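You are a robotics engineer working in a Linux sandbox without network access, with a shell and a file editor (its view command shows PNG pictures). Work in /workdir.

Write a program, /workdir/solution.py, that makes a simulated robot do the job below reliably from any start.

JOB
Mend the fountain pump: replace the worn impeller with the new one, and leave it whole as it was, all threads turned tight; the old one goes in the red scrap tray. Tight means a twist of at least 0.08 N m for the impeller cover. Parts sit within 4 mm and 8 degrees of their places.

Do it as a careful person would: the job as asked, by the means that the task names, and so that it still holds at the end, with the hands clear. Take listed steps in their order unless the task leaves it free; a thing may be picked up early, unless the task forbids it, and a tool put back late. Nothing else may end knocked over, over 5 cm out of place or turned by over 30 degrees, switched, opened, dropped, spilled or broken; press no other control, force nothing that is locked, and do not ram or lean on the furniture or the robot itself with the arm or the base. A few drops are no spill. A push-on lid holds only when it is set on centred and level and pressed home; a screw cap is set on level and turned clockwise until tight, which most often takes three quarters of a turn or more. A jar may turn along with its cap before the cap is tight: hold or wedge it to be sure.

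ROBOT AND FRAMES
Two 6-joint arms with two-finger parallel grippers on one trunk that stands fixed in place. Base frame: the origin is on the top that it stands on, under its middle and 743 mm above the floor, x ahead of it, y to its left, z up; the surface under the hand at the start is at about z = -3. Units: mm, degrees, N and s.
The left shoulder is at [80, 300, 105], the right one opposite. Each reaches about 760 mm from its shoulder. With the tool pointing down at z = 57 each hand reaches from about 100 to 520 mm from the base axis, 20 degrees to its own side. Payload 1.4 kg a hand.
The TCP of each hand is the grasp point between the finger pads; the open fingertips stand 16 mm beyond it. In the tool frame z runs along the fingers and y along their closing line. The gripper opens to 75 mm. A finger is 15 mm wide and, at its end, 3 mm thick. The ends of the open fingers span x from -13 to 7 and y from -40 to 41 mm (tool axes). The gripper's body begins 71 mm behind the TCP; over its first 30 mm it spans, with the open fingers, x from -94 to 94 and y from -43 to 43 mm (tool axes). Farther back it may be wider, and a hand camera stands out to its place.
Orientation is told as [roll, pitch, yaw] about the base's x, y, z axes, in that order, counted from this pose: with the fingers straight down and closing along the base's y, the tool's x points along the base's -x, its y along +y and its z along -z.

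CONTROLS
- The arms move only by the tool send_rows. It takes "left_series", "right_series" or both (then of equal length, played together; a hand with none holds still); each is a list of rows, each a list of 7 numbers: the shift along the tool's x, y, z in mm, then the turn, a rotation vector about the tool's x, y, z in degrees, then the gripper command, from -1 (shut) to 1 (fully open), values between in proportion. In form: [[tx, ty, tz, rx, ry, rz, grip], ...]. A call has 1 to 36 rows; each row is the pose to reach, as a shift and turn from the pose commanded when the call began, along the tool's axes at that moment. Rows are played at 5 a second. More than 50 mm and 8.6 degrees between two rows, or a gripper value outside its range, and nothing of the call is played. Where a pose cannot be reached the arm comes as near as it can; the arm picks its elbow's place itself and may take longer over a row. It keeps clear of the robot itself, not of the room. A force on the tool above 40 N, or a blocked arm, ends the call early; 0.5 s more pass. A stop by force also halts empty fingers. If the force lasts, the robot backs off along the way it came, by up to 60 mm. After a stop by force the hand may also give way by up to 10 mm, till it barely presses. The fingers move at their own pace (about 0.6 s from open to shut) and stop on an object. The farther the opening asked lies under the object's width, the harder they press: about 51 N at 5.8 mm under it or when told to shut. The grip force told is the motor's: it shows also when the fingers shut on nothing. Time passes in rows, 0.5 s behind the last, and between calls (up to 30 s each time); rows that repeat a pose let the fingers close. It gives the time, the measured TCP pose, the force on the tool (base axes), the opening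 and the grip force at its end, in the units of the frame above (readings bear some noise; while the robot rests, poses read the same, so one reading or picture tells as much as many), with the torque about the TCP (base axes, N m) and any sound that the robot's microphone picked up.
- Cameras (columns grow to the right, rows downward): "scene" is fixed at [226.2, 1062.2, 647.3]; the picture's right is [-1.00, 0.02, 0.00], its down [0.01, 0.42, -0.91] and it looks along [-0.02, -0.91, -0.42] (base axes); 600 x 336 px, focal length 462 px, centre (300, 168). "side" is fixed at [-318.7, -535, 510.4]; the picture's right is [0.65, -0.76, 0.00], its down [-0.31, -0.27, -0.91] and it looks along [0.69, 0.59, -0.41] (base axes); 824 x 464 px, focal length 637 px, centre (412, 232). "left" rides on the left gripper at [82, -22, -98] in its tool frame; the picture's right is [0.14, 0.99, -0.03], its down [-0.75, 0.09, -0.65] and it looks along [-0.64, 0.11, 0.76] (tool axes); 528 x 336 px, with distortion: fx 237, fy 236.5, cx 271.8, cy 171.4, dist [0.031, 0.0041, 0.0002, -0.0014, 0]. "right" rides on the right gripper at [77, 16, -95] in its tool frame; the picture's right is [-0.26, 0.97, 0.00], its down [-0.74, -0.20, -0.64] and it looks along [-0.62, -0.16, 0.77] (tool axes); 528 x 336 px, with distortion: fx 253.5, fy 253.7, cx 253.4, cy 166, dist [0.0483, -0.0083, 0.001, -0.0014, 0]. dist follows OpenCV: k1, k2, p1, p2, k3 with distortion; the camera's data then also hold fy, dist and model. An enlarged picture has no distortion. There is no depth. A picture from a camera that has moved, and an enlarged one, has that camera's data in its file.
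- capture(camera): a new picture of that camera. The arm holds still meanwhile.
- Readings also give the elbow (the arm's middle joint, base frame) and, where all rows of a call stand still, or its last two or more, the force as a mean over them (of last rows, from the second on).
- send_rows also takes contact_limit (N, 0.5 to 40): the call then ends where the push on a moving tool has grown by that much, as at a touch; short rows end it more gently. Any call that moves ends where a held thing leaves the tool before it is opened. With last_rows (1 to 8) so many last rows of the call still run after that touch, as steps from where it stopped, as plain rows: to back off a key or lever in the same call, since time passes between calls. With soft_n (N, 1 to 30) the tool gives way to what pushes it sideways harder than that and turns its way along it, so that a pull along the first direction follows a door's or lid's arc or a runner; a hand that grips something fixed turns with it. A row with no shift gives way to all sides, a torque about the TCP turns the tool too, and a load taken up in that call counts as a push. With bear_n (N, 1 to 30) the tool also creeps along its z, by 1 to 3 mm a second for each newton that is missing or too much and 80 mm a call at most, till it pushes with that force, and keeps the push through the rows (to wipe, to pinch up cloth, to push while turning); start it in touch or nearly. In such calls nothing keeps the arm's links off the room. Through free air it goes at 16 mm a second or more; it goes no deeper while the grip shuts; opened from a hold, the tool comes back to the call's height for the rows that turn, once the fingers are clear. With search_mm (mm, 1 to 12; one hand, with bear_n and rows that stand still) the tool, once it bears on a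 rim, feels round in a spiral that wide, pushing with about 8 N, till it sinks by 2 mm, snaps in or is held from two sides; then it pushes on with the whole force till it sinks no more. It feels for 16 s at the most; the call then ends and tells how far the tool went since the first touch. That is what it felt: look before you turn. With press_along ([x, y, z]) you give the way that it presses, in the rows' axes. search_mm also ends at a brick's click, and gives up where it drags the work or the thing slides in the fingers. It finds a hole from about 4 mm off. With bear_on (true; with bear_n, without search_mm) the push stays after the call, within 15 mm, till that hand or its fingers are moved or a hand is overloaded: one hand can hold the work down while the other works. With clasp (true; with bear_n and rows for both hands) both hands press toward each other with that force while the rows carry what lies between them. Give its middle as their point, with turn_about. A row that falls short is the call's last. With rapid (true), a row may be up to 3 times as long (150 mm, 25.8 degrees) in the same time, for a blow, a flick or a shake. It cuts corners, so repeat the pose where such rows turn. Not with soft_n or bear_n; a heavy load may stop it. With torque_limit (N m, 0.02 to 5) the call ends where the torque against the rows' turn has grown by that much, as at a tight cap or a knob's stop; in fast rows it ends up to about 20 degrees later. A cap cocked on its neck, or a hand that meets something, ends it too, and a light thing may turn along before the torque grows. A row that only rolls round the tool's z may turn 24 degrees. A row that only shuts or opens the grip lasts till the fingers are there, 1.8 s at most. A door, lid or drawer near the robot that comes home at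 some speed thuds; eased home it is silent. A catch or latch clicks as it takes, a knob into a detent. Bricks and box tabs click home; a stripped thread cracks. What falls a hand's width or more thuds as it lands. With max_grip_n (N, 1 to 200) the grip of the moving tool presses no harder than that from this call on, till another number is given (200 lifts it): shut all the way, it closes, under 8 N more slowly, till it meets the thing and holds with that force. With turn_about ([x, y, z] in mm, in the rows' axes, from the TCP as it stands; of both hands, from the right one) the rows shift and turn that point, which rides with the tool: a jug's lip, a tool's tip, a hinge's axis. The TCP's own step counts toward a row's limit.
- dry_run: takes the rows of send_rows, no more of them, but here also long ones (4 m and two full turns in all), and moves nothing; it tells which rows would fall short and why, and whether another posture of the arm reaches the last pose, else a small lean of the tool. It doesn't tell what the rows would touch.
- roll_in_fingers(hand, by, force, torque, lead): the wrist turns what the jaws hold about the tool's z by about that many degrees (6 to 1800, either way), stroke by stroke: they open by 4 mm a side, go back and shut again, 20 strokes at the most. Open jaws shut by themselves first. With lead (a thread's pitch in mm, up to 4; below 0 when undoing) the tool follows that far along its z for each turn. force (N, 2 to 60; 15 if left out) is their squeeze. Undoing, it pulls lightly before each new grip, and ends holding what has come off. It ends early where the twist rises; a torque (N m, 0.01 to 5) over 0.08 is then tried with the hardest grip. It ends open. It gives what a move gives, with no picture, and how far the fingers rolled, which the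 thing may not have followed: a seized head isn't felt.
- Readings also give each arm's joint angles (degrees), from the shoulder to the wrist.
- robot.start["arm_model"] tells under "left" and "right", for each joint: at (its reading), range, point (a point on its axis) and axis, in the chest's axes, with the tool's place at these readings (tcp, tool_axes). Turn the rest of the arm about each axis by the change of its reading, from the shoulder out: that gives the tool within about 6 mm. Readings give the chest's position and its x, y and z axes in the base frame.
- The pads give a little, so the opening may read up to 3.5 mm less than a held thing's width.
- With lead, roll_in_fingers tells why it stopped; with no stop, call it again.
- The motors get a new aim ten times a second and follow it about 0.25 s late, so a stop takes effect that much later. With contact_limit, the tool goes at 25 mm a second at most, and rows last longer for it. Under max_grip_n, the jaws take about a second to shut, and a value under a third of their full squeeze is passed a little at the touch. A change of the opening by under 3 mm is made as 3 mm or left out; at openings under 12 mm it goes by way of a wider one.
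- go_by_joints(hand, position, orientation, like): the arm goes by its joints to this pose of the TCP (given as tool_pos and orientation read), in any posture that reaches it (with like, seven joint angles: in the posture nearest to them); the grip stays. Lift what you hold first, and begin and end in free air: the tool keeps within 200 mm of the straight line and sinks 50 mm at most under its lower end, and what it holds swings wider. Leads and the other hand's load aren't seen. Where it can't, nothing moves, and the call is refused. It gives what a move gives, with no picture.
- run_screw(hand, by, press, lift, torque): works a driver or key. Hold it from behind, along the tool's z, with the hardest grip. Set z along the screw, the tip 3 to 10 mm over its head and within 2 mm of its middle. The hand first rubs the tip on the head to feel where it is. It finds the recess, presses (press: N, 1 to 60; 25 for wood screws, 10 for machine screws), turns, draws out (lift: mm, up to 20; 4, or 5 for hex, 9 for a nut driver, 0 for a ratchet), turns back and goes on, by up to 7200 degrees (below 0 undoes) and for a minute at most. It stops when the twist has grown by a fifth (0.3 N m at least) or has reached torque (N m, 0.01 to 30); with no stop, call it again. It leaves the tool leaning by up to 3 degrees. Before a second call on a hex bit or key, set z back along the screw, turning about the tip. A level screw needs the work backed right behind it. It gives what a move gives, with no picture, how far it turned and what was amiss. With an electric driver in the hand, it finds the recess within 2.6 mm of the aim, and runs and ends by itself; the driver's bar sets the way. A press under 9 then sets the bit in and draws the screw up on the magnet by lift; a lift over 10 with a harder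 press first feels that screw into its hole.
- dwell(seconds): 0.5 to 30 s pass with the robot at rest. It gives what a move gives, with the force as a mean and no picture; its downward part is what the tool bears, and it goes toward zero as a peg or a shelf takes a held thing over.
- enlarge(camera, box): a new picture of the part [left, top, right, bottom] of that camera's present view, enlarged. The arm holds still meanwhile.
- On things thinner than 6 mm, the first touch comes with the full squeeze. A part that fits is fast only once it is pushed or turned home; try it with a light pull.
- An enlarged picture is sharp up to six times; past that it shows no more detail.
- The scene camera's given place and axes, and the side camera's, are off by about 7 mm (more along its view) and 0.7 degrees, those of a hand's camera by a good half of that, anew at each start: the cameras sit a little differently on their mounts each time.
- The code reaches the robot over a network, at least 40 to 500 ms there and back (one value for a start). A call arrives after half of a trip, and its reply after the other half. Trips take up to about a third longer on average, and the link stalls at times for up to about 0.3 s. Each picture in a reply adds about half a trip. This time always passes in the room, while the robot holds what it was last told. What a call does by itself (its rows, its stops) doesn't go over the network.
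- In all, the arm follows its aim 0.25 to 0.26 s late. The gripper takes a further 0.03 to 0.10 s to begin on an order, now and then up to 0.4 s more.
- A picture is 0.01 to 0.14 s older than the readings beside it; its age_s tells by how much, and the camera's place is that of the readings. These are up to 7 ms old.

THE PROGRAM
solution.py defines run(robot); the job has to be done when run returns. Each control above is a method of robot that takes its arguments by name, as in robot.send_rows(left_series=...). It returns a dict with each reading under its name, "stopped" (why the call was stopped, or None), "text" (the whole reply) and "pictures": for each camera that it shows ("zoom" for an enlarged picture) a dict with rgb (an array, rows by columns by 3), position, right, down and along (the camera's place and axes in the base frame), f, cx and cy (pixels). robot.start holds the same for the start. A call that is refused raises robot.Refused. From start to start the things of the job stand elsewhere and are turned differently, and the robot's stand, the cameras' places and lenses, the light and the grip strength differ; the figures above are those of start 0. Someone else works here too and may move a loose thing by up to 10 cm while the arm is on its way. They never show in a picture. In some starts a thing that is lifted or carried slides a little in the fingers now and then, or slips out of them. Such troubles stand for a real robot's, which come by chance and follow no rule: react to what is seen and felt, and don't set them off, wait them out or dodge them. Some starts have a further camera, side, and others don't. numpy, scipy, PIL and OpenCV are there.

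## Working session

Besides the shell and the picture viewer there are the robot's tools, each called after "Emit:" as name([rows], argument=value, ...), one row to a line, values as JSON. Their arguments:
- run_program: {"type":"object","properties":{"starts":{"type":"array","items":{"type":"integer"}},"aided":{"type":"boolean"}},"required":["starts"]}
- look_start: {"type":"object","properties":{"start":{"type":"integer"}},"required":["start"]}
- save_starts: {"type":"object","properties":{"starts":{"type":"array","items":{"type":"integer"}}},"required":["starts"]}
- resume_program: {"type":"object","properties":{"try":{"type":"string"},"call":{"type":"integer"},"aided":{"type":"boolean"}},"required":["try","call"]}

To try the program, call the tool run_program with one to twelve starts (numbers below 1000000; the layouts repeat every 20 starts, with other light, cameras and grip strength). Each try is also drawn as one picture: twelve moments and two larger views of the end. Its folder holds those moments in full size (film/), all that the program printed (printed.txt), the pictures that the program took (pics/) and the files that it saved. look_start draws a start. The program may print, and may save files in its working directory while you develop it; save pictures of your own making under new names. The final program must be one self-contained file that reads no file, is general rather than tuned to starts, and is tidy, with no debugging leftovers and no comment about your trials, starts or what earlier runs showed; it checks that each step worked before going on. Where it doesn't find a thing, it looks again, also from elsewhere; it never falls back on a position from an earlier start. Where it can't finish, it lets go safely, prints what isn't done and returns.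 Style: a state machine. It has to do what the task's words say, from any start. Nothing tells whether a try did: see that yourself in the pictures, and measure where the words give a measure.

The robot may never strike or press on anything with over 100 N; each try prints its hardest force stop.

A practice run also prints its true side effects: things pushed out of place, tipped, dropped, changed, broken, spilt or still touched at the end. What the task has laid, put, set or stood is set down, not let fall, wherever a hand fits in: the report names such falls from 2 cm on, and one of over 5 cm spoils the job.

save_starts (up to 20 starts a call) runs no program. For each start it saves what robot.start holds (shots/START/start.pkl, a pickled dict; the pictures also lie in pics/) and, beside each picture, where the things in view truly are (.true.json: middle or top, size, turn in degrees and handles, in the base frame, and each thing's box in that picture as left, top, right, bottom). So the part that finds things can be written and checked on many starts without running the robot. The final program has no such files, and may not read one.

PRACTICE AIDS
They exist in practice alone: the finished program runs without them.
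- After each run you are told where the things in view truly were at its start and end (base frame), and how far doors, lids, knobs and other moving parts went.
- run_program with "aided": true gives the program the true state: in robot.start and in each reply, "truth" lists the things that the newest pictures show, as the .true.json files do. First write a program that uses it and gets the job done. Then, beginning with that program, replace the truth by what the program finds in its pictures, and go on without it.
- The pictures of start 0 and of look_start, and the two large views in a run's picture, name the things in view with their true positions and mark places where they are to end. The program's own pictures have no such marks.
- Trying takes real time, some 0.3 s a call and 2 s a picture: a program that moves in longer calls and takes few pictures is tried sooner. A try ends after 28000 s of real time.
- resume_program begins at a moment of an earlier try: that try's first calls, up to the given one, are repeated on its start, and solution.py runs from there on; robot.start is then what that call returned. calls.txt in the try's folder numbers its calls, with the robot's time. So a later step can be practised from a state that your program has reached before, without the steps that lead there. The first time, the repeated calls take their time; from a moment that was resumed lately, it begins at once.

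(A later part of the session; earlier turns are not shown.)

View /workdir/pics/m.png

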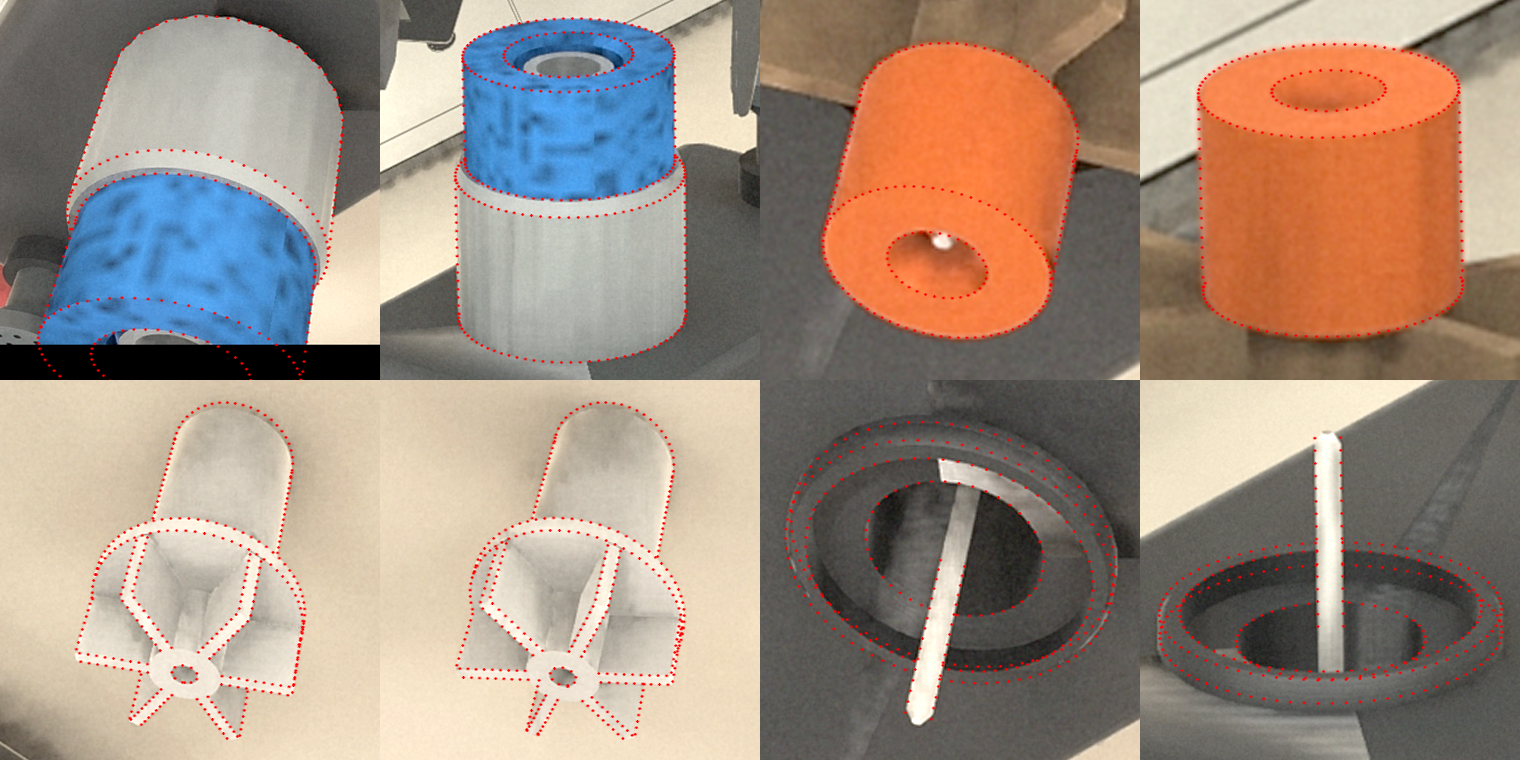

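```bash
cd /workdir && ls -la . src dev runs && cat src/a_head.py src/b_shape.py
```

```text
.:
total 48
drwxr-xr-x  8 agent agent 4096 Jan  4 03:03 .
drwxr-xr-x 22 root  root  4096 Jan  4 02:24 ..
drwxr-xr-x  2 agent agent 4096 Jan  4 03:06 dev
drwxr-xr-x  2 agent agent 4096 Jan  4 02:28 pics
drwxr-xr-x 22 agent agent 4096 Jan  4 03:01 runs
drwxr-xr-x 22 agent agent 4096 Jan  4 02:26 shots
-rw-r--r--  1 agent agent 8711 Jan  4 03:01 solution.py
drwxr-xr-x  2 agent agent 4096 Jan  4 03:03 src
drwxr-xr-x  3 agent agent 4096 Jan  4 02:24 start0

dev:
total 100
drwxr-xr-x 2 agent agent 4096 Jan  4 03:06 .
drwxr-xr-x 8 agent agent 4096 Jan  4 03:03 ..
-rw-r--r-- 1 agent agent 1491 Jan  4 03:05 c_cage.py
-rw-r--r-- 1 agent agent  978 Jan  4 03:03 c_finger.py
-rw-r--r-- 1 agent agent 2630 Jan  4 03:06 c_parts.py
-rw-r--r-- 1 agent agent 3034 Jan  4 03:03 calib.py
-rw-r--r-- 1 agent agent  696 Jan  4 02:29 e1.py
-rw-r--r-- 1 agent agent  560 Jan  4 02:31 e2.py
-rw-r--r-- 1 agent agent  710 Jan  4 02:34 e3.py
-rw-r--r-- 1 agent agent  997 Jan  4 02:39 e4.py
-rw-r--r-- 1 agent agent 1991 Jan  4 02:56 e5.py
-rw-r--r-- 1 agent agent 1383 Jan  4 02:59 e6.py
-rw-r--r-- 1 agent agent 1543 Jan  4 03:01 e7.py
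-rw-r--r-- 1 agent agent  948 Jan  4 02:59 e8.py
-rw-r--r-- 1 agent agent 3091 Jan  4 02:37 jlib.py
-rw-r--r-- 1 agent agent 1348 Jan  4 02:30 kin.py
-rw-r--r-- 1 agent agent  473 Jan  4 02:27 layouts.py
-rw-r--r-- 1 agent agent 1465 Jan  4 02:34 plot.py
-rw-r--r-- 1 agent agent  825 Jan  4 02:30 t1.py
-rw-r--r-- 1 agent agent  832 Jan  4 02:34 t2.py
-rw-r--r-- 1 agent agent  862 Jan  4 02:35 t3.py
-rw-r--r-- 1 agent agent 1434 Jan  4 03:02 t4.py
-rw-r--r-- 1 agent agent 5220 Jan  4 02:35 vis.py
-rw-r--r-- 1 agent agent 2729 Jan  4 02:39 xlib.py

runs:
total 88
drwxr-xr-x 22 agent agent 4096 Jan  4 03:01 .
drwxr-xr-x  8 agent agent 4096 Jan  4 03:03 ..
drwxr-xr-x  4 agent agent 4096 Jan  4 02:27 002_start3
drwxr-xr-x  4 agent agent 4096 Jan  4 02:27 002_start4
drwxr-xr-x  4 agent agent 4096 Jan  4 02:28 003_start4
drwxr-xr-x  4 agent agent 4096 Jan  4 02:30 004_start4
drwxr-xr-x  4 agent agent 4096 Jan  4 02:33 005_start24
drwxr-xr-x  4 agent agent 4096 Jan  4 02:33 005_start4
drwxr-xr-x  4 agent agent 4096 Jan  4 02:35 006_start13
drwxr-xr-x  4 agent agent 4096 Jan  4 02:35 006_start4
drwxr-xr-x  4 agent agent 4096 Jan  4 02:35 006_start8
drwxr-xr-x  4 agent agent 4096 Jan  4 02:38 007_start8
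drwxr-xr-x  4 agent agent 4096 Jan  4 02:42 008_start8
drwxr-xr-x  4 agent agent 4096 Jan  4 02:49 009_start8
drwxr-xr-x  4 agent agent 4096 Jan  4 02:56 010_start8
drwxr-xr-x  4 agent agent 4096 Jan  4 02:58 011_start8
drwxr-xr-x  4 agent agent 4096 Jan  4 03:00 012_start8
drwxr-xr-x  4 agent agent 4096 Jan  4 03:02 013_start13
drwxr-xr-x  4 agent agent 4096 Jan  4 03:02 013_start17
drwxr-xr-x  4 agent agent 4096 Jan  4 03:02 013_start2
drwxr-xr-x  4 agent agent 4096 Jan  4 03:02 013_start27
drwxr-xr-x  4 agent agent 4096 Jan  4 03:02 013_start4

src:
total 28
drwxr-xr-x 2 agent agent 4096 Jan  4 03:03 .
drwxr-xr-x 8 agent agent 4096 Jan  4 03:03 ..
-rw-r--r-- 1 agent agent 2245 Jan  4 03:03 a_head.py
-rw-r--r-- 1 agent agent 3309 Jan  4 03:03 b_shape.py
-rw-r--r-- 1 agent agent 9496 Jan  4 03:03 d_view.py
"""Replace the worn impeller of the fountain pump.

The pump is a stack on one upright shaft: impeller, bush, screw cover (which
carries the foam ring) and push-on strainer cage.  The arms are soft and lie
off their readings, so each part, and each part in the fingers, is measured in
the hand's own camera by fitting a model of its edges.  Units: mm and degrees.
"""
from dataclasses import dataclass, field
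from functools import cached_property

import cv2
import numpy as np
from scipy.spatial import ConvexHull
from scipy.spatial.transform import Rotation

# ---------------------------------------------------------------- geometry

UP = np.array([0.0, 0.0, 1.0])
FINGERS_DOWN = np.diag([-1.0, 1.0, -1.0])


def norm(v):
    return np.linalg.norm(v, axis=-1)


def unit(v):
    return v / norm(v)[..., None]


def turn(vector):
    """The rotation matrix of a rotation vector."""
    return cv2.Rodrigues(np.radians(np.asarray(vector, float)))[0]


def turn_vector(matrix):
    return Rotation.from_matrix(matrix).as_rotvec(degrees=True)


def angle_between(a, b):
    return np.degrees(np.arctan2(norm(np.cross(a, b)), a @ b))


def swing(a, b):
    """The shortest rotation that takes direction a to direction b."""
    axis = np.cross(a, b)
    return turn(axis / max(norm(axis), 1e-12) * angle_between(a, b))


def heading(v):
    return np.degrees(np.arctan2(v[1], v[0]))


def wrap(angle, period=360):
    return (angle + period / 2) % period - period / 2


@dataclass
class Pose:
    p: np.ndarray
    R: np.ndarray = field(default_factory=lambda: np.eye(3))

    def __post_init__(self):
        self.p = np.asarray(self.p, float)

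    def __matmul__(self, other):
        return Pose(self.at(other.p), self.R @ other.R)

    @property
    def axis(self):
        return self.R[:, 2]

    @property
    def inverse(self):
        return Pose(-self.R.T @ self.p, self.R.T)

    def at(self, points):
        return np.asarray(points, float) @ self.R.T + self.p

    def shifted(self, shift):
        return Pose(self.p + shift, self.R)

    def raised(self, height):
        return self.shifted(height * self.axis)

    def turned(self, rotation, about):
        return Pose(about + rotation @ (self.p - about), rotation @ self.R)


# ------------------------------------------------------------- edge models

class Shape:
    """The edges of a thing, in its own frame with z along its axis.

    rings: (radius, z) circles; drums: (radius, z0, z1) solid cylinders;
    lines: pairs of points; blocks: corners of convex solids that hide edges;
    paint: a colour's name and the drum that has that colour.
    """

    def __init__(self, width, rings=(), drums=(), lines=(), blocks=(), paint=None, period=0):
        self.width, self.rings, self.drums, self.lines = width, rings, drums, list(lines)
        self.paint, self.period = paint, period
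        self.blocks = [np.unique(ConvexHull(b).equations.round(6), axis=0) for b in blocks]

    def hides(self, points, eye, margin=-0.15):
        """Which of the points lie behind a solid, seen from the eye."""
        sight = eye - points + 1e-9
        hidden = np.zeros(len(points), bool)
        flat, run = points[:, :2], sight[:, :2]
        nearest = -(flat * run).sum(1) / (run ** 2).sum(1)
        for radius, z0, z1 in self.drums:
            ends = (np.array([[z0 - margin], [z1 + margin]]) - points[:, 2]) / sight[:, 2]
            enter, leave = np.maximum(ends.min(0), 0), np.minimum(ends.max(0), 1)
            passing = norm(flat + np.clip(nearest, enter, leave)[:, None] * run)
            hidden |= (leave > enter) & (passing < radius + margin)
        for planes in self.blocks:
            rate = sight @ planes[:, :3].T
            crossing = (margin - points @ planes[:, :3].T - planes[:, 3]) / rate
            hidden |= np.where(rate < 0, crossing, 0).max(1) < np.where(rate > 0, crossing, 1).min(1)
        return hidden

    def outline(self, eye, step):
        """Points on the edges that the eye sees, their tangents and edge numbers."""
        points, tangents, lines = [], [], []
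        for radius, z in self.rings:
            a = np.linspace(0, 2 * np.pi, max(8, int(2 * np.pi * radius / step)), endpoint=False)
            points.append(np.c_[radius * np.cos(a), radius * np.sin(a), np.full_like(a, z)])
            tangents.append(np.c_[-np.sin(a), np.cos(a), 0 * a])
        for radius, z0, z1 in self.drums:
            half = np.arccos(min(1, radius / (norm(eye[:2]) + 1e-9)))
            for a in np.arctan2(eye[1], eye[0]) + np.array([half, -half]):
                x, y = radius * np.cos(a), radius * np.sin(a)
                lines.append(((x, y, z0), (x, y, z1)))
        for start, end in np.array(lines + self.lines, float):
            count = max(1, round(norm(end - start) / step))
            points.append(start + (np.arange(count)[:, None] + 0.5) / count * (end - start))
            tangents.append(np.tile(unit(end - start), (count, 1)))
        numbers = np.repeat(np.arange(len(points)), [len(p) for p in points])
        points, tangents = np.vstack(points), np.vstack(tangents)
        seen = ~self.hides(points, eye)
        return points[seen], tangents[seen], numbers[seen]

    def paint_points(self):
        radius, z0, z1 = self.paint[1]
        a = np.arange(16) * np.pi / 8
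        z = np.where(np.arange(16) % 2, 0.8 * z0 + 0.2 * z1, z1)
        return np.c_[0.8 * radius * np.cos(a), 0.8 * radius * np.sin(a), z]


def box_corners(xs, ys, zs):
    return np.array([(x, y, z) for x in xs for y in ys for z in zs], float)
```

```bash
cd /workdir && cat src/d_view.py
```

```text
# ------------------------------------------------------------------ vision

# Ranges of log(green / red) and log(green / blue) for each colour.
COLOURS = {
    "green": ((0.24, 3.0), (0.0, 3.0)),
    "blue": ((0.3, 3.0), (-3.0, -0.15)),
    "orange": ((-3.0, -0.5), (0.35, 3.0)),
    "red": ((-3.0, -0.45), (-3.0, 0.6)),
}
DIRECTIONS = 12


@dataclass
class Fit:
    pose: Pose
    quality: float      # the share of the model's edges that the picture shows
    shown: np.ndarray   # that share, edge by edge


class View:
    """A picture without distortion, with its camera."""

    def __init__(self, rgb, camera, focal, centre, blind=None):
        self.rgb, self.camera, self.focal, self.centre = rgb, camera, focal, np.asarray(centre)
        self.blind = blind or (lambda points: np.zeros(len(points), bool))
        self.size = np.array(rgb.shape[1::-1])

    @classmethod
    def of(cls, picture):
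        axes = np.array([picture["right"], picture["down"], picture["along"]]).T
        camera = Pose(picture["position"], Rotation.from_matrix(axes).as_matrix())
        return cls(picture["rgb"], camera, picture["f"], (picture["cx"] - 0.5, picture["cy"] - 0.5))

    def reduced(self, scale):
        if scale >= 1:
            return self
        rgb = cv2.resize(self.rgb, None, fx=scale, fy=scale, interpolation=cv2.INTER_AREA)
        return View(rgb, self.camera, self.focal * scale, (self.centre + 0.5) * scale - 0.5, self.blind)

    def project(self, points):
        local = (points - self.camera.p) @ self.camera.R
        return self.centre + self.focal * local[..., :2] / np.maximum(local[..., 2:], 1)

    def rays(self, pixels):
        flat = (np.asarray(pixels) - self.centre) / self.focal
        return unit(np.concatenate([flat, np.ones_like(flat[..., :1])], -1) @ self.camera.R.T)

    def scale_at(self, point):
        """Pixels per millimetre."""
        return self.focal / max((point - self.camera.p) @ self.camera.axis, 1)

    def contains(self, pixels, margin=2):
        return ((pixels > margin) & (pixels < self.size - 1 - margin)).all(-1)

    @cached_property
    def smooth(self):
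        return cv2.GaussianBlur(self.rgb.astype(np.float32), (0, 0), 0.9)

    @cached_property
    def colour_maps(self):
        log = np.log(self.smooth + 6)
        ratios = log[..., 1] - log[..., 0], log[..., 1] - log[..., 2]
        return {name: np.prod([np.clip(np.minimum(r - low, high - r) / 0.15 + 0.5, 0, 1)
                               for r, (low, high) in zip(ratios, ranges)], axis=0)
                for name, ranges in COLOURS.items()}

    @cached_property
    def edge_maps(self):
        """For each direction, how clearly an edge runs across it at each pixel (0 to 1)."""
        level = 8 * (self.smooth.mean(2, keepdims=True) + 25)
        gx, gy = cv2.Sobel(self.smooth, -1, 1, 0) / level, cv2.Sobel(self.smooth, -1, 0, 1) / level
        xx, xy, yy = (gx * gx).sum(2), (gx * gy).sum(2), (gy * gy).sum(2)
        power = xx + yy + 1e-9
        crest = power / cv2.dilate(power, np.ones((3, 3)))
        strength = np.sqrt(crest) * power / (power + 0.03 ** 2)
        maps = []
        for a in np.arange(DIRECTIONS) * np.pi / DIRECTIONS:
            c, s = float(np.cos(a)), float(np.sin(a))
            maps.append(strength * ((c * c * xx + 2 * c * s * xy + s * s * yy) / power) ** 4)
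        return np.array(maps)

    def edges(self, shape, pose, step):
        """The model's visible edge points, their pixels, normals there and edge numbers."""
        points, tangents, numbers = shape.outline(pose.inverse.at(self.camera.p), step)
        points = pose.at(points)
        pixels = self.project(points)
        along = unit(self.project(points + 0.1 * tangents @ pose.R.T) - pixels + 1e-9)
        return points, pixels, np.c_[along[:, 1], -along[:, 0]], numbers

    def match(self, shape, R, places):
        """How well the shape, turned by R, suits the picture at each of some close places."""
        middle = places.mean(0)
        points, _, normals, _ = self.edges(shape, Pose(middle, R), shape.width / 11)
        seen = ~self.blind(points)
        if seen.mean() < 0.4:
            return np.zeros(len(places))

        def look_up(maps, layers, spots):
            pixels = self.project(places[:, None] + (spots - middle))
            u, v = np.clip(np.rint(pixels), 0, self.size - 1).astype(int).transpose(2, 0, 1)
            return np.where(self.contains(pixels, 0), maps[layers, v, u], 0.15).mean(1)

        layers = np.rint(np.arctan2(normals[:, 1], normals[:, 0]) * DIRECTIONS / np.pi).astype(int)
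        score = look_up(self.edge_maps, layers[seen] % DIRECTIONS, points[seen])
        if shape.paint:
            spots = Pose(middle, R).at(shape.paint_points())
            score *= np.minimum(look_up(self.colour_maps[shape.paint[0]][None], 0, spots) / 0.6, 1)
        return score

    def nearest_edges(self, pixels, normals, reach):
        """The way along each normal to the likeliest edge, and that edge's weight."""
        ways = np.arange(-reach - 1, reach + 1.01, 0.5)
        spots = pixels[:, None] + ways[:, None] * normals[:, None]
        beside = 1.5 * np.c_[-normals[:, 1], normals[:, 0]][:, None]
        profile = sum(cv2.remap(self.smooth, (spots + k * beside).astype(np.float32), None,
                                cv2.INTER_LINEAR, borderMode=cv2.BORDER_REPLICATE) for k in (-1, 0, 1)) / 3
        slope = norm(profile[:, 2:] - profile[:, :-2])
        before, here, after = slope[:, :-2], slope[:, 1:-1], slope[:, 2:]
        ways, contrast = ways[2:-2], here / (profile[:, 2:-2].mean(2) + 25)
        peaks = (here >= after) & (here > before)
        merit = peaks * np.minimum(contrast, 0.12) * np.exp(-0.5 * (ways / (0.6 * reach)) ** 2)
        best = np.arange(len(pixels)), merit.argmax(1)
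        bend = np.minimum((before - 2 * here + after)[best], -1e-6)
        offsets = ways[best[1]] + 0.25 * (before - after)[best] / bend
        return peaks[best] * offsets, peaks[best] * np.clip((contrast[best] - 0.012) / 0.035, 0, 1)

    def refine(self, shape, pose, prior, spread):
        """Draw the model onto the picture's edges; spread says how far to trust the prior."""
        stiffness = np.diag(np.array(spread, float) ** -2)
        scale = self.scale_at(pose.p)
        widest = max(2.5, shape.width * scale / 25)
        for reach in np.geomspace(widest, 2, 6):
            points, pixels, normals, numbers = self.edges(shape, pose, max(3 / scale, shape.width / 60))
            seen = self.contains(pixels) & ~self.blind(points)
            if seen.mean() < 0.3:
                return Fit(pose, 0.0, np.zeros(numbers.max() + 1))
            points, pixels, normals = points[seen], pixels[seen], normals[seen]
            offsets, clear = self.nearest_edges(pixels, normals, reach)
            local = (points - self.camera.p) @ self.camera.R
            pull = np.c_[normals, -(normals * local[:, :2]).sum(1) / local[:, 2]]
            pull = self.focal / local[:, 2:] * pull @ self.camera.R.T
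            slopes = np.c_[pull, np.radians(np.cross(points - pose.p, pull))]
            strayed = np.r_[pose.p - prior.p, turn_vector(swing(prior.axis, pose.axis))]
            step = np.zeros(6)
            for tolerance in reach * np.array([0.6, 0.45, 0.35, 0.3]):
                weights = clear / (1 + ((offsets - slopes @ step) / tolerance) ** 2) ** 2 / reach ** 2
                step = np.linalg.solve(slopes.T @ (slopes * weights[:, None]) + stiffness,
                                       slopes.T @ (weights * offsets) - stiffness @ strayed)
            pose = Pose(pose.p + step[:3], turn(step[3:]) @ pose.R)
        agree = clear * np.exp(-0.5 * ((offsets - slopes @ step) / 0.8) ** 2)
        counts = np.bincount(numbers[seen], minlength=numbers.max() + 1)
        shown = np.bincount(numbers[seen], agree, len(counts)) / np.maximum(counts, 1)
        return Fit(pose, agree.mean() * min(1, seen.mean() / 0.6), shown)

    def locate(self, shape, guess, reach, tilt=1.5, depth=None):
        """Fit the shape within some reach of a guess whose axis is good to about tilt."""
        depth = reach if depth is None else depth
        coarse = self.reduced(40 / (shape.width * self.scale_at(guess.p)))
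        across = 1.3 / coarse.scale_at(guess.p)
        along = 0.04 * norm(guess.p - self.camera.p)
        grid = np.meshgrid(*(np.arange(-(far // pace), far // pace + 1) * pace
                             for far, pace in ((reach, across), (reach, across), (depth, along))))
        frame = swing(self.camera.axis, unit(guess.p - self.camera.p)) @ self.camera.R
        places = guess.p + np.reshape(grid, (3, -1)).T @ frame.T
        leans = [(0, 0, 0)]
        if tilt > 2:
            leans += [1.2 * tilt * turn(UP * a)[0] for a in range(0, 360, 60)]
        trials = []
        for lean in leans:
            for spin in np.arange(0, shape.period or 1, 10):
                R = guess.R @ turn(lean) @ turn(UP * spin)
                scores = coarse.match(shape, R, places)
                for _ in range(3):
                    best = scores.argmax()
                    trials.append((scores[best], Pose(places[best], R)))
                    scores[norm(places - places[best]) < 0.9 * along] = -1
        trials.sort(key=lambda trial: -trial[0])
        spread = (2 * max(reach, depth),) * 3 + (tilt, tilt, 10)
        return max((self.refine(shape, pose, guess, spread) for _, pose in trials[:5]),
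                   key=lambda fit: fit.quality)
```

```bash
cd /workdir && cat dev/kin.py dev/xlib.py dev/jlib.py dev/e8.py
```

```text
import numpy as np
from scipy.spatial.transform import Rotation as Rot
JI=[0,1,3,4,5,6]
class Kin:
    def __init__(s,start,h):
        m=start['arm_model'][h]; c=np.array([0,0,105.])
        s.q0=np.array(m['at'])[JI]; s.lim=np.array(m['range'])[JI]; s.pt=np.array(m['point'])[JI]+c
        s.ax=np.array(m['axis'])[JI]; s.ax/=np.linalg.norm(s.ax,axis=1)[:,None]
        s.tcp=np.array(m['tcp'])+c; s.R=Rot.from_matrix(np.array(m['tool_axes']).T).as_matrix()
    def fk(s,q,jac=False):
        R=np.eye(3); t=np.zeros(3); A=[];P=[]
        Rs=Rot.from_rotvec(s.ax*np.radians(np.array(q)-s.q0)[:,None]).as_matrix()
        for i in range(6):
            A.append(R@s.ax[i]); P.append(R@s.pt[i]+t)
            t=t+R@(s.pt[i]-Rs[i]@s.pt[i]); R=R@Rs[i]
        p=R@s.tcp+t
        if jac:
            A=np.array(A); return p,R@s.R,np.vstack([np.cross(A,p-np.array(P)).T*np.pi/180,A.T])
        return p,R@s.R
    def ik(s,p,R,q=None):
        if q is None:
            q=s.q0.copy(); q[0]=np.degrees(np.arctan2(p[1]-s.pt[0,1],p[0]-s.pt[0,0]))*s.ax[0,2]
        q=np.array(q,float)
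        for i in range(60):
            a,B,J=s.fk(q,True); e=np.r_[p-a,Rot.from_matrix(R@B.T).as_rotvec(degrees=True)]
            if abs(e).max()<1e-4: return q
            d=np.linalg.solve(J.T@J+1e-4*np.eye(6),J.T@e); q+=d*min(1,20/abs(d).max())
        return None
import numpy as np, pickle, cv2
from scipy.spatial.transform import Rotation as Rot
R0=np.diag([-1.,1,-1])
def rpy(o): return Rot.from_euler('xyz',o,degrees=True).as_matrix()@R0
LOG=open('log.txt','w')
def log(*a): print(*a,file=LOG,flush=True)
class X:
    def __init__(s,robot):
        s.r=robot; s.o=robot.start; s.grip={'left':1,'right':1}; s.T={}; s.n=0; s.rec=[]
        s.note(s.o,'start')
    def note(s,o,tag=''):
        if 'left_tool_pos' in o: s.o=o
        for t in o.get('truth') or []: s.T[t['name']]=t
        s.rec.append((tag,{k:v for k,v in o.items() if k!='pictures'}))
        return o
    def call(s,name,**k):
        s.n+=1
        return s.note(getattr(s.r,name)(**k),name)
    def pose(s,h='left'): return np.array(s.o[h+'_tool_pos']),rpy(s.o[h+'_orientation'])
    def show(s,tag='',h='left'):
        o=s.o; log(s.n,tag,'t',o['t'],'p',o[h+'_tool_pos'],'o',o[h+'_orientation'],'F',o[h+'_wrist_force'],'M',o[h+'_wrist_torque'],'w',o[h+'_grip_width'],o[h+'_finger_force'],o['stopped'] or '',[l for l in o['text'].split('\n') if not l.startswith(('t:','left_','right_','chest','left joints','right joints'))] or '')
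    def rows(s,rows,h='left',**k): return s.call('send_rows',**{h+'_series':[list(map(float,r)) for r in rows]},**k)
    def rel(s,dp,dr=(0,0,0),h='left',step=30,astep=7,hold=0,**k):
        p,R=s.pose(h); t=R.T@np.array(dp,float); r=R.T@np.array(dr,float)
        n=int(max(1,np.ceil(np.linalg.norm(t)/step),np.ceil(np.linalg.norm(r)/astep)))
        rows=[[*(t*i/n),*(r*i/n),s.grip[h]] for i in range(1,n+1)]
        return s.rows(rows+[rows[-1]]*hold,h,**k)
    def go(s,P,Rt=None,h='left',it=1,**k):
        for i in range(it):
            p,R=s.pose(h)
            dr=Rot.from_matrix(Rt@R.T).as_rotvec(degrees=True) if Rt is not None else np.zeros(3)
            s.rel(np.array(P)-p,dr,h,**k)
    def setgrip(s,g,h='left',n=1,**k):
        s.grip[h]=g; return s.rows([[0]*6+[g]]*n,h,**k)
    def snap(s,name,cam='left',box=None):
        o=s.call('capture',camera=cam) if box is None else s.call('enlarge',camera=cam,box=list(map(float,box)))
        p=dict(o['pictures'][cam if box is None else 'zoom']); p['read']={k:v for k,v in s.o.items() if k not in('pictures','text')}; p['T']=dict(s.T)
        pickle.dump(p,open(name+'.pkl','wb')); cv2.imwrite(name+'.png',p['rgb'][...,::-1]); return p
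    def zoomat(s,name,cam,P,r):
        p=s.cams[cam]; d=np.array(P)-p['position']; z=d@p['along']; k=p['f']/z
        c=p['cx']+k*(d@p['right']),p['cy']+k*(d@p['down'])
        H,W=p['rgb'].shape[:2]; b=np.clip([c[0]-k*r,c[1]-k*r,c[0]+k*r,c[1]+k*r],0,[W,H,W,H])
        if b[2]-b[0]>10 and b[3]-b[1]>10: return s.snap(name,cam,b)
    def done(s): pickle.dump(s.rec,open('rec.pkl','wb'))
class J:
    """joint-space mover that tracks the commanded pose"""
    def __init__(s,x,h='left'):
        s.x=x; s.h=h; s.K=Kin(x.r.start,h); p,R=x.pose(h); s.qc=s.K.ik(p,R,np.array(x.o[h+'_joint angles'])[JI])
    def q(s):
        p,R=s.x.pose(s.h); return s.K.ik(p,R,np.array(s.x.o[s.h+'_joint angles'])[JI])
    def tau(s):
        o=s.x.o; p,R,Jm=s.K.fk(s.q(),True)
        return -(Jm[:3].T@o[s.h+'_wrist_force']*180/np.pi/1000+Jm[3:].T@o[s.h+'_wrist_torque'])
    def play(s,qs,**k):
        p0,Ra=s.K.fk(s.qc); rows=[]
        for q in qs:
            p,R=s.K.fk(q); rows.append([*(Ra.T@(p-p0)),*Rot.from_matrix(Ra.T@R).as_rotvec(degrees=True),s.x.grip[s.h]])
        o=s.x.rows(rows,s.h,**k); s.qc=np.array(qs[-1]); s.x.rec[-1][1]['qc']=s.qc.copy()
        if 'reach' in o['text']: log([l for l in o['text'].split('\n') if 'reach' in l])
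        return o
    def to(s,q,**k):
        n=int(np.ceil(abs(q-s.qc).max()/4))+1; qs=list(np.linspace(s.qc,q,n+1)[1:])
        while qs: o=s.play(qs[:36],**k); qs=qs[36:]
        return o
    def line(s,P,Rt=None,step=15,**k):
        p,R=s.K.fk(s.qc); Rt=R if Rt is None else Rt; rv=Rot.from_matrix(Rt@R.T).as_rotvec()
        n=int(max(1,np.ceil(np.linalg.norm(P-p)/step),np.ceil(np.degrees(np.linalg.norm(rv))/6))); qs=[s.qc]
        for i in range(1,n+1): qs.append(s.K.ik(p+(P-p)*i/n,Rot.from_rotvec(rv*i/n).as_matrix()@R,qs[-1]))
        qs=qs[1:]
        while qs: o=s.play(qs[:36],**k); qs=qs[36:]
        return o
    def by(s,d,**k): return s.line(s.K.fk(s.qc)[0]+np.array(d),**k)
    def ori(s,P,lean=0,yaw=0):
        az=np.degrees(np.arctan2(P[1]-s.K.pt[0,1],P[0]-60))
        return Rot.from_euler('yz',[-lean,az+yaw],degrees=True).as_matrix()@R0
    def show(s,tag=''):
        log(s.x.n,tag,'dq',(s.qc-s.q()).round(2),'tau',s.tau().round(2))
    def ok(s,q,m=2): return q is not None and (q>s.K.lim[:,0]+m).all() and (q<s.K.lim[:,1]-m).all()
    def lookq(s,T,d,lean,yaw=0,al=22):
        Rt=s.ori(T,lean,yaw); al=np.radians(al)
        P=T-Rt@(np.array([80,0,-97])+d*np.array([-np.sin(al),0,np.cos(al)]))
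        return s.K.ik(P,Rt),P
    D=np.array([.3,.8,.75,.75,.7,.55])
    def follow(s,qs,**k):
        prev=s.q(); lead=s.qc-prev; out=[]
        for q in qs:
            d=q-prev; lead=np.where(abs(d)>.03,np.sign(d)*s.D,lead); out.append(q+lead); prev=np.where(abs(d)>.03,q,prev)
        while out: o=s.play(out[:36],**k); out=out[36:]
        return o
    def mv(s,P,Rt=None,step=15,**k):
        p,R=s.x.pose(s.h); Rt=R if Rt is None else Rt; rv=Rot.from_matrix(Rt@R.T).as_rotvec()
        n=int(max(1,np.ceil(np.linalg.norm(P-p)/step),np.ceil(np.degrees(np.linalg.norm(rv))/4))); qs=[s.q()]
        for i in range(1,n+1): qs.append(s.K.ik(p+(P-p)*i/n,Rot.from_rotvec(rv*i/n).as_matrix()@R,qs[-1]))
        o=s.follow(qs[1:],**k); log('   err',(s.x.pose(s.h)[0]-P).round(1),(s.q()-qs[-1]).round(2)); return o
    def mvq(s,P,Rt):
        q=s.K.ik(P,Rt); assert s.ok(q,1),q
        s.follow(list(np.linspace(s.q(),q,int(abs(q-s.q()).max()/3)+3)[1:])); log('   err',(s.x.pose(s.h)[0]-P).round(1),(s.q()-q).round(2))
def corr(j,P,lean,yaw=0):
    P=np.array(P,float); az=np.arctan2(P[1]-300,P[0]-60); A=Rot.from_euler('z',az).as_matrix()
    Rc=Rot.from_rotvec(A@np.array([-2.1,-1.1,0]),degrees=True).as_matrix()
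    return P-A@np.array([3.3,6.5,-7.5]),Rc@j.ori(P,lean,yaw),Rc[:,2]
def tr(x,*ks): log([(k[:12],t['centre'],t['tilt'],t['yaw']) for k,t in x.T.items() if 'centre' in t and any(a in k for a in ks)])
def film(x,n,P,r=90,*ks):
    x.zoomat('s_'+n,'side',P,r); x.snap('h_'+n,box=[0,0,528,336]); x.show(n); tr(x,*ks)
c=np.array([297,3,62.])
def zoomhand(x,name,P,r):
    p,R=x.pose(); m=x.mount; d=R.T@(P-p)-m[0]; d=m[1].T@d; k=m[2]/d[2]; u=m[3]+k*d[:2]
    return x.snap(name,box=np.clip([u[0]-k*r,u[1]-k*r,u[0]+k*r,u[1]+k*r],0,[528,336,528,336]))
def mount(x):
    c=x.call('capture',camera='left')['pictures']['left']; p,R=x.pose()
    x.mount=(R.T@(c['position']-p),R.T@np.array([c['right'],c['down'],c['along']]).T,c['f'],np.array([c['cx'],c['cy']]))
```

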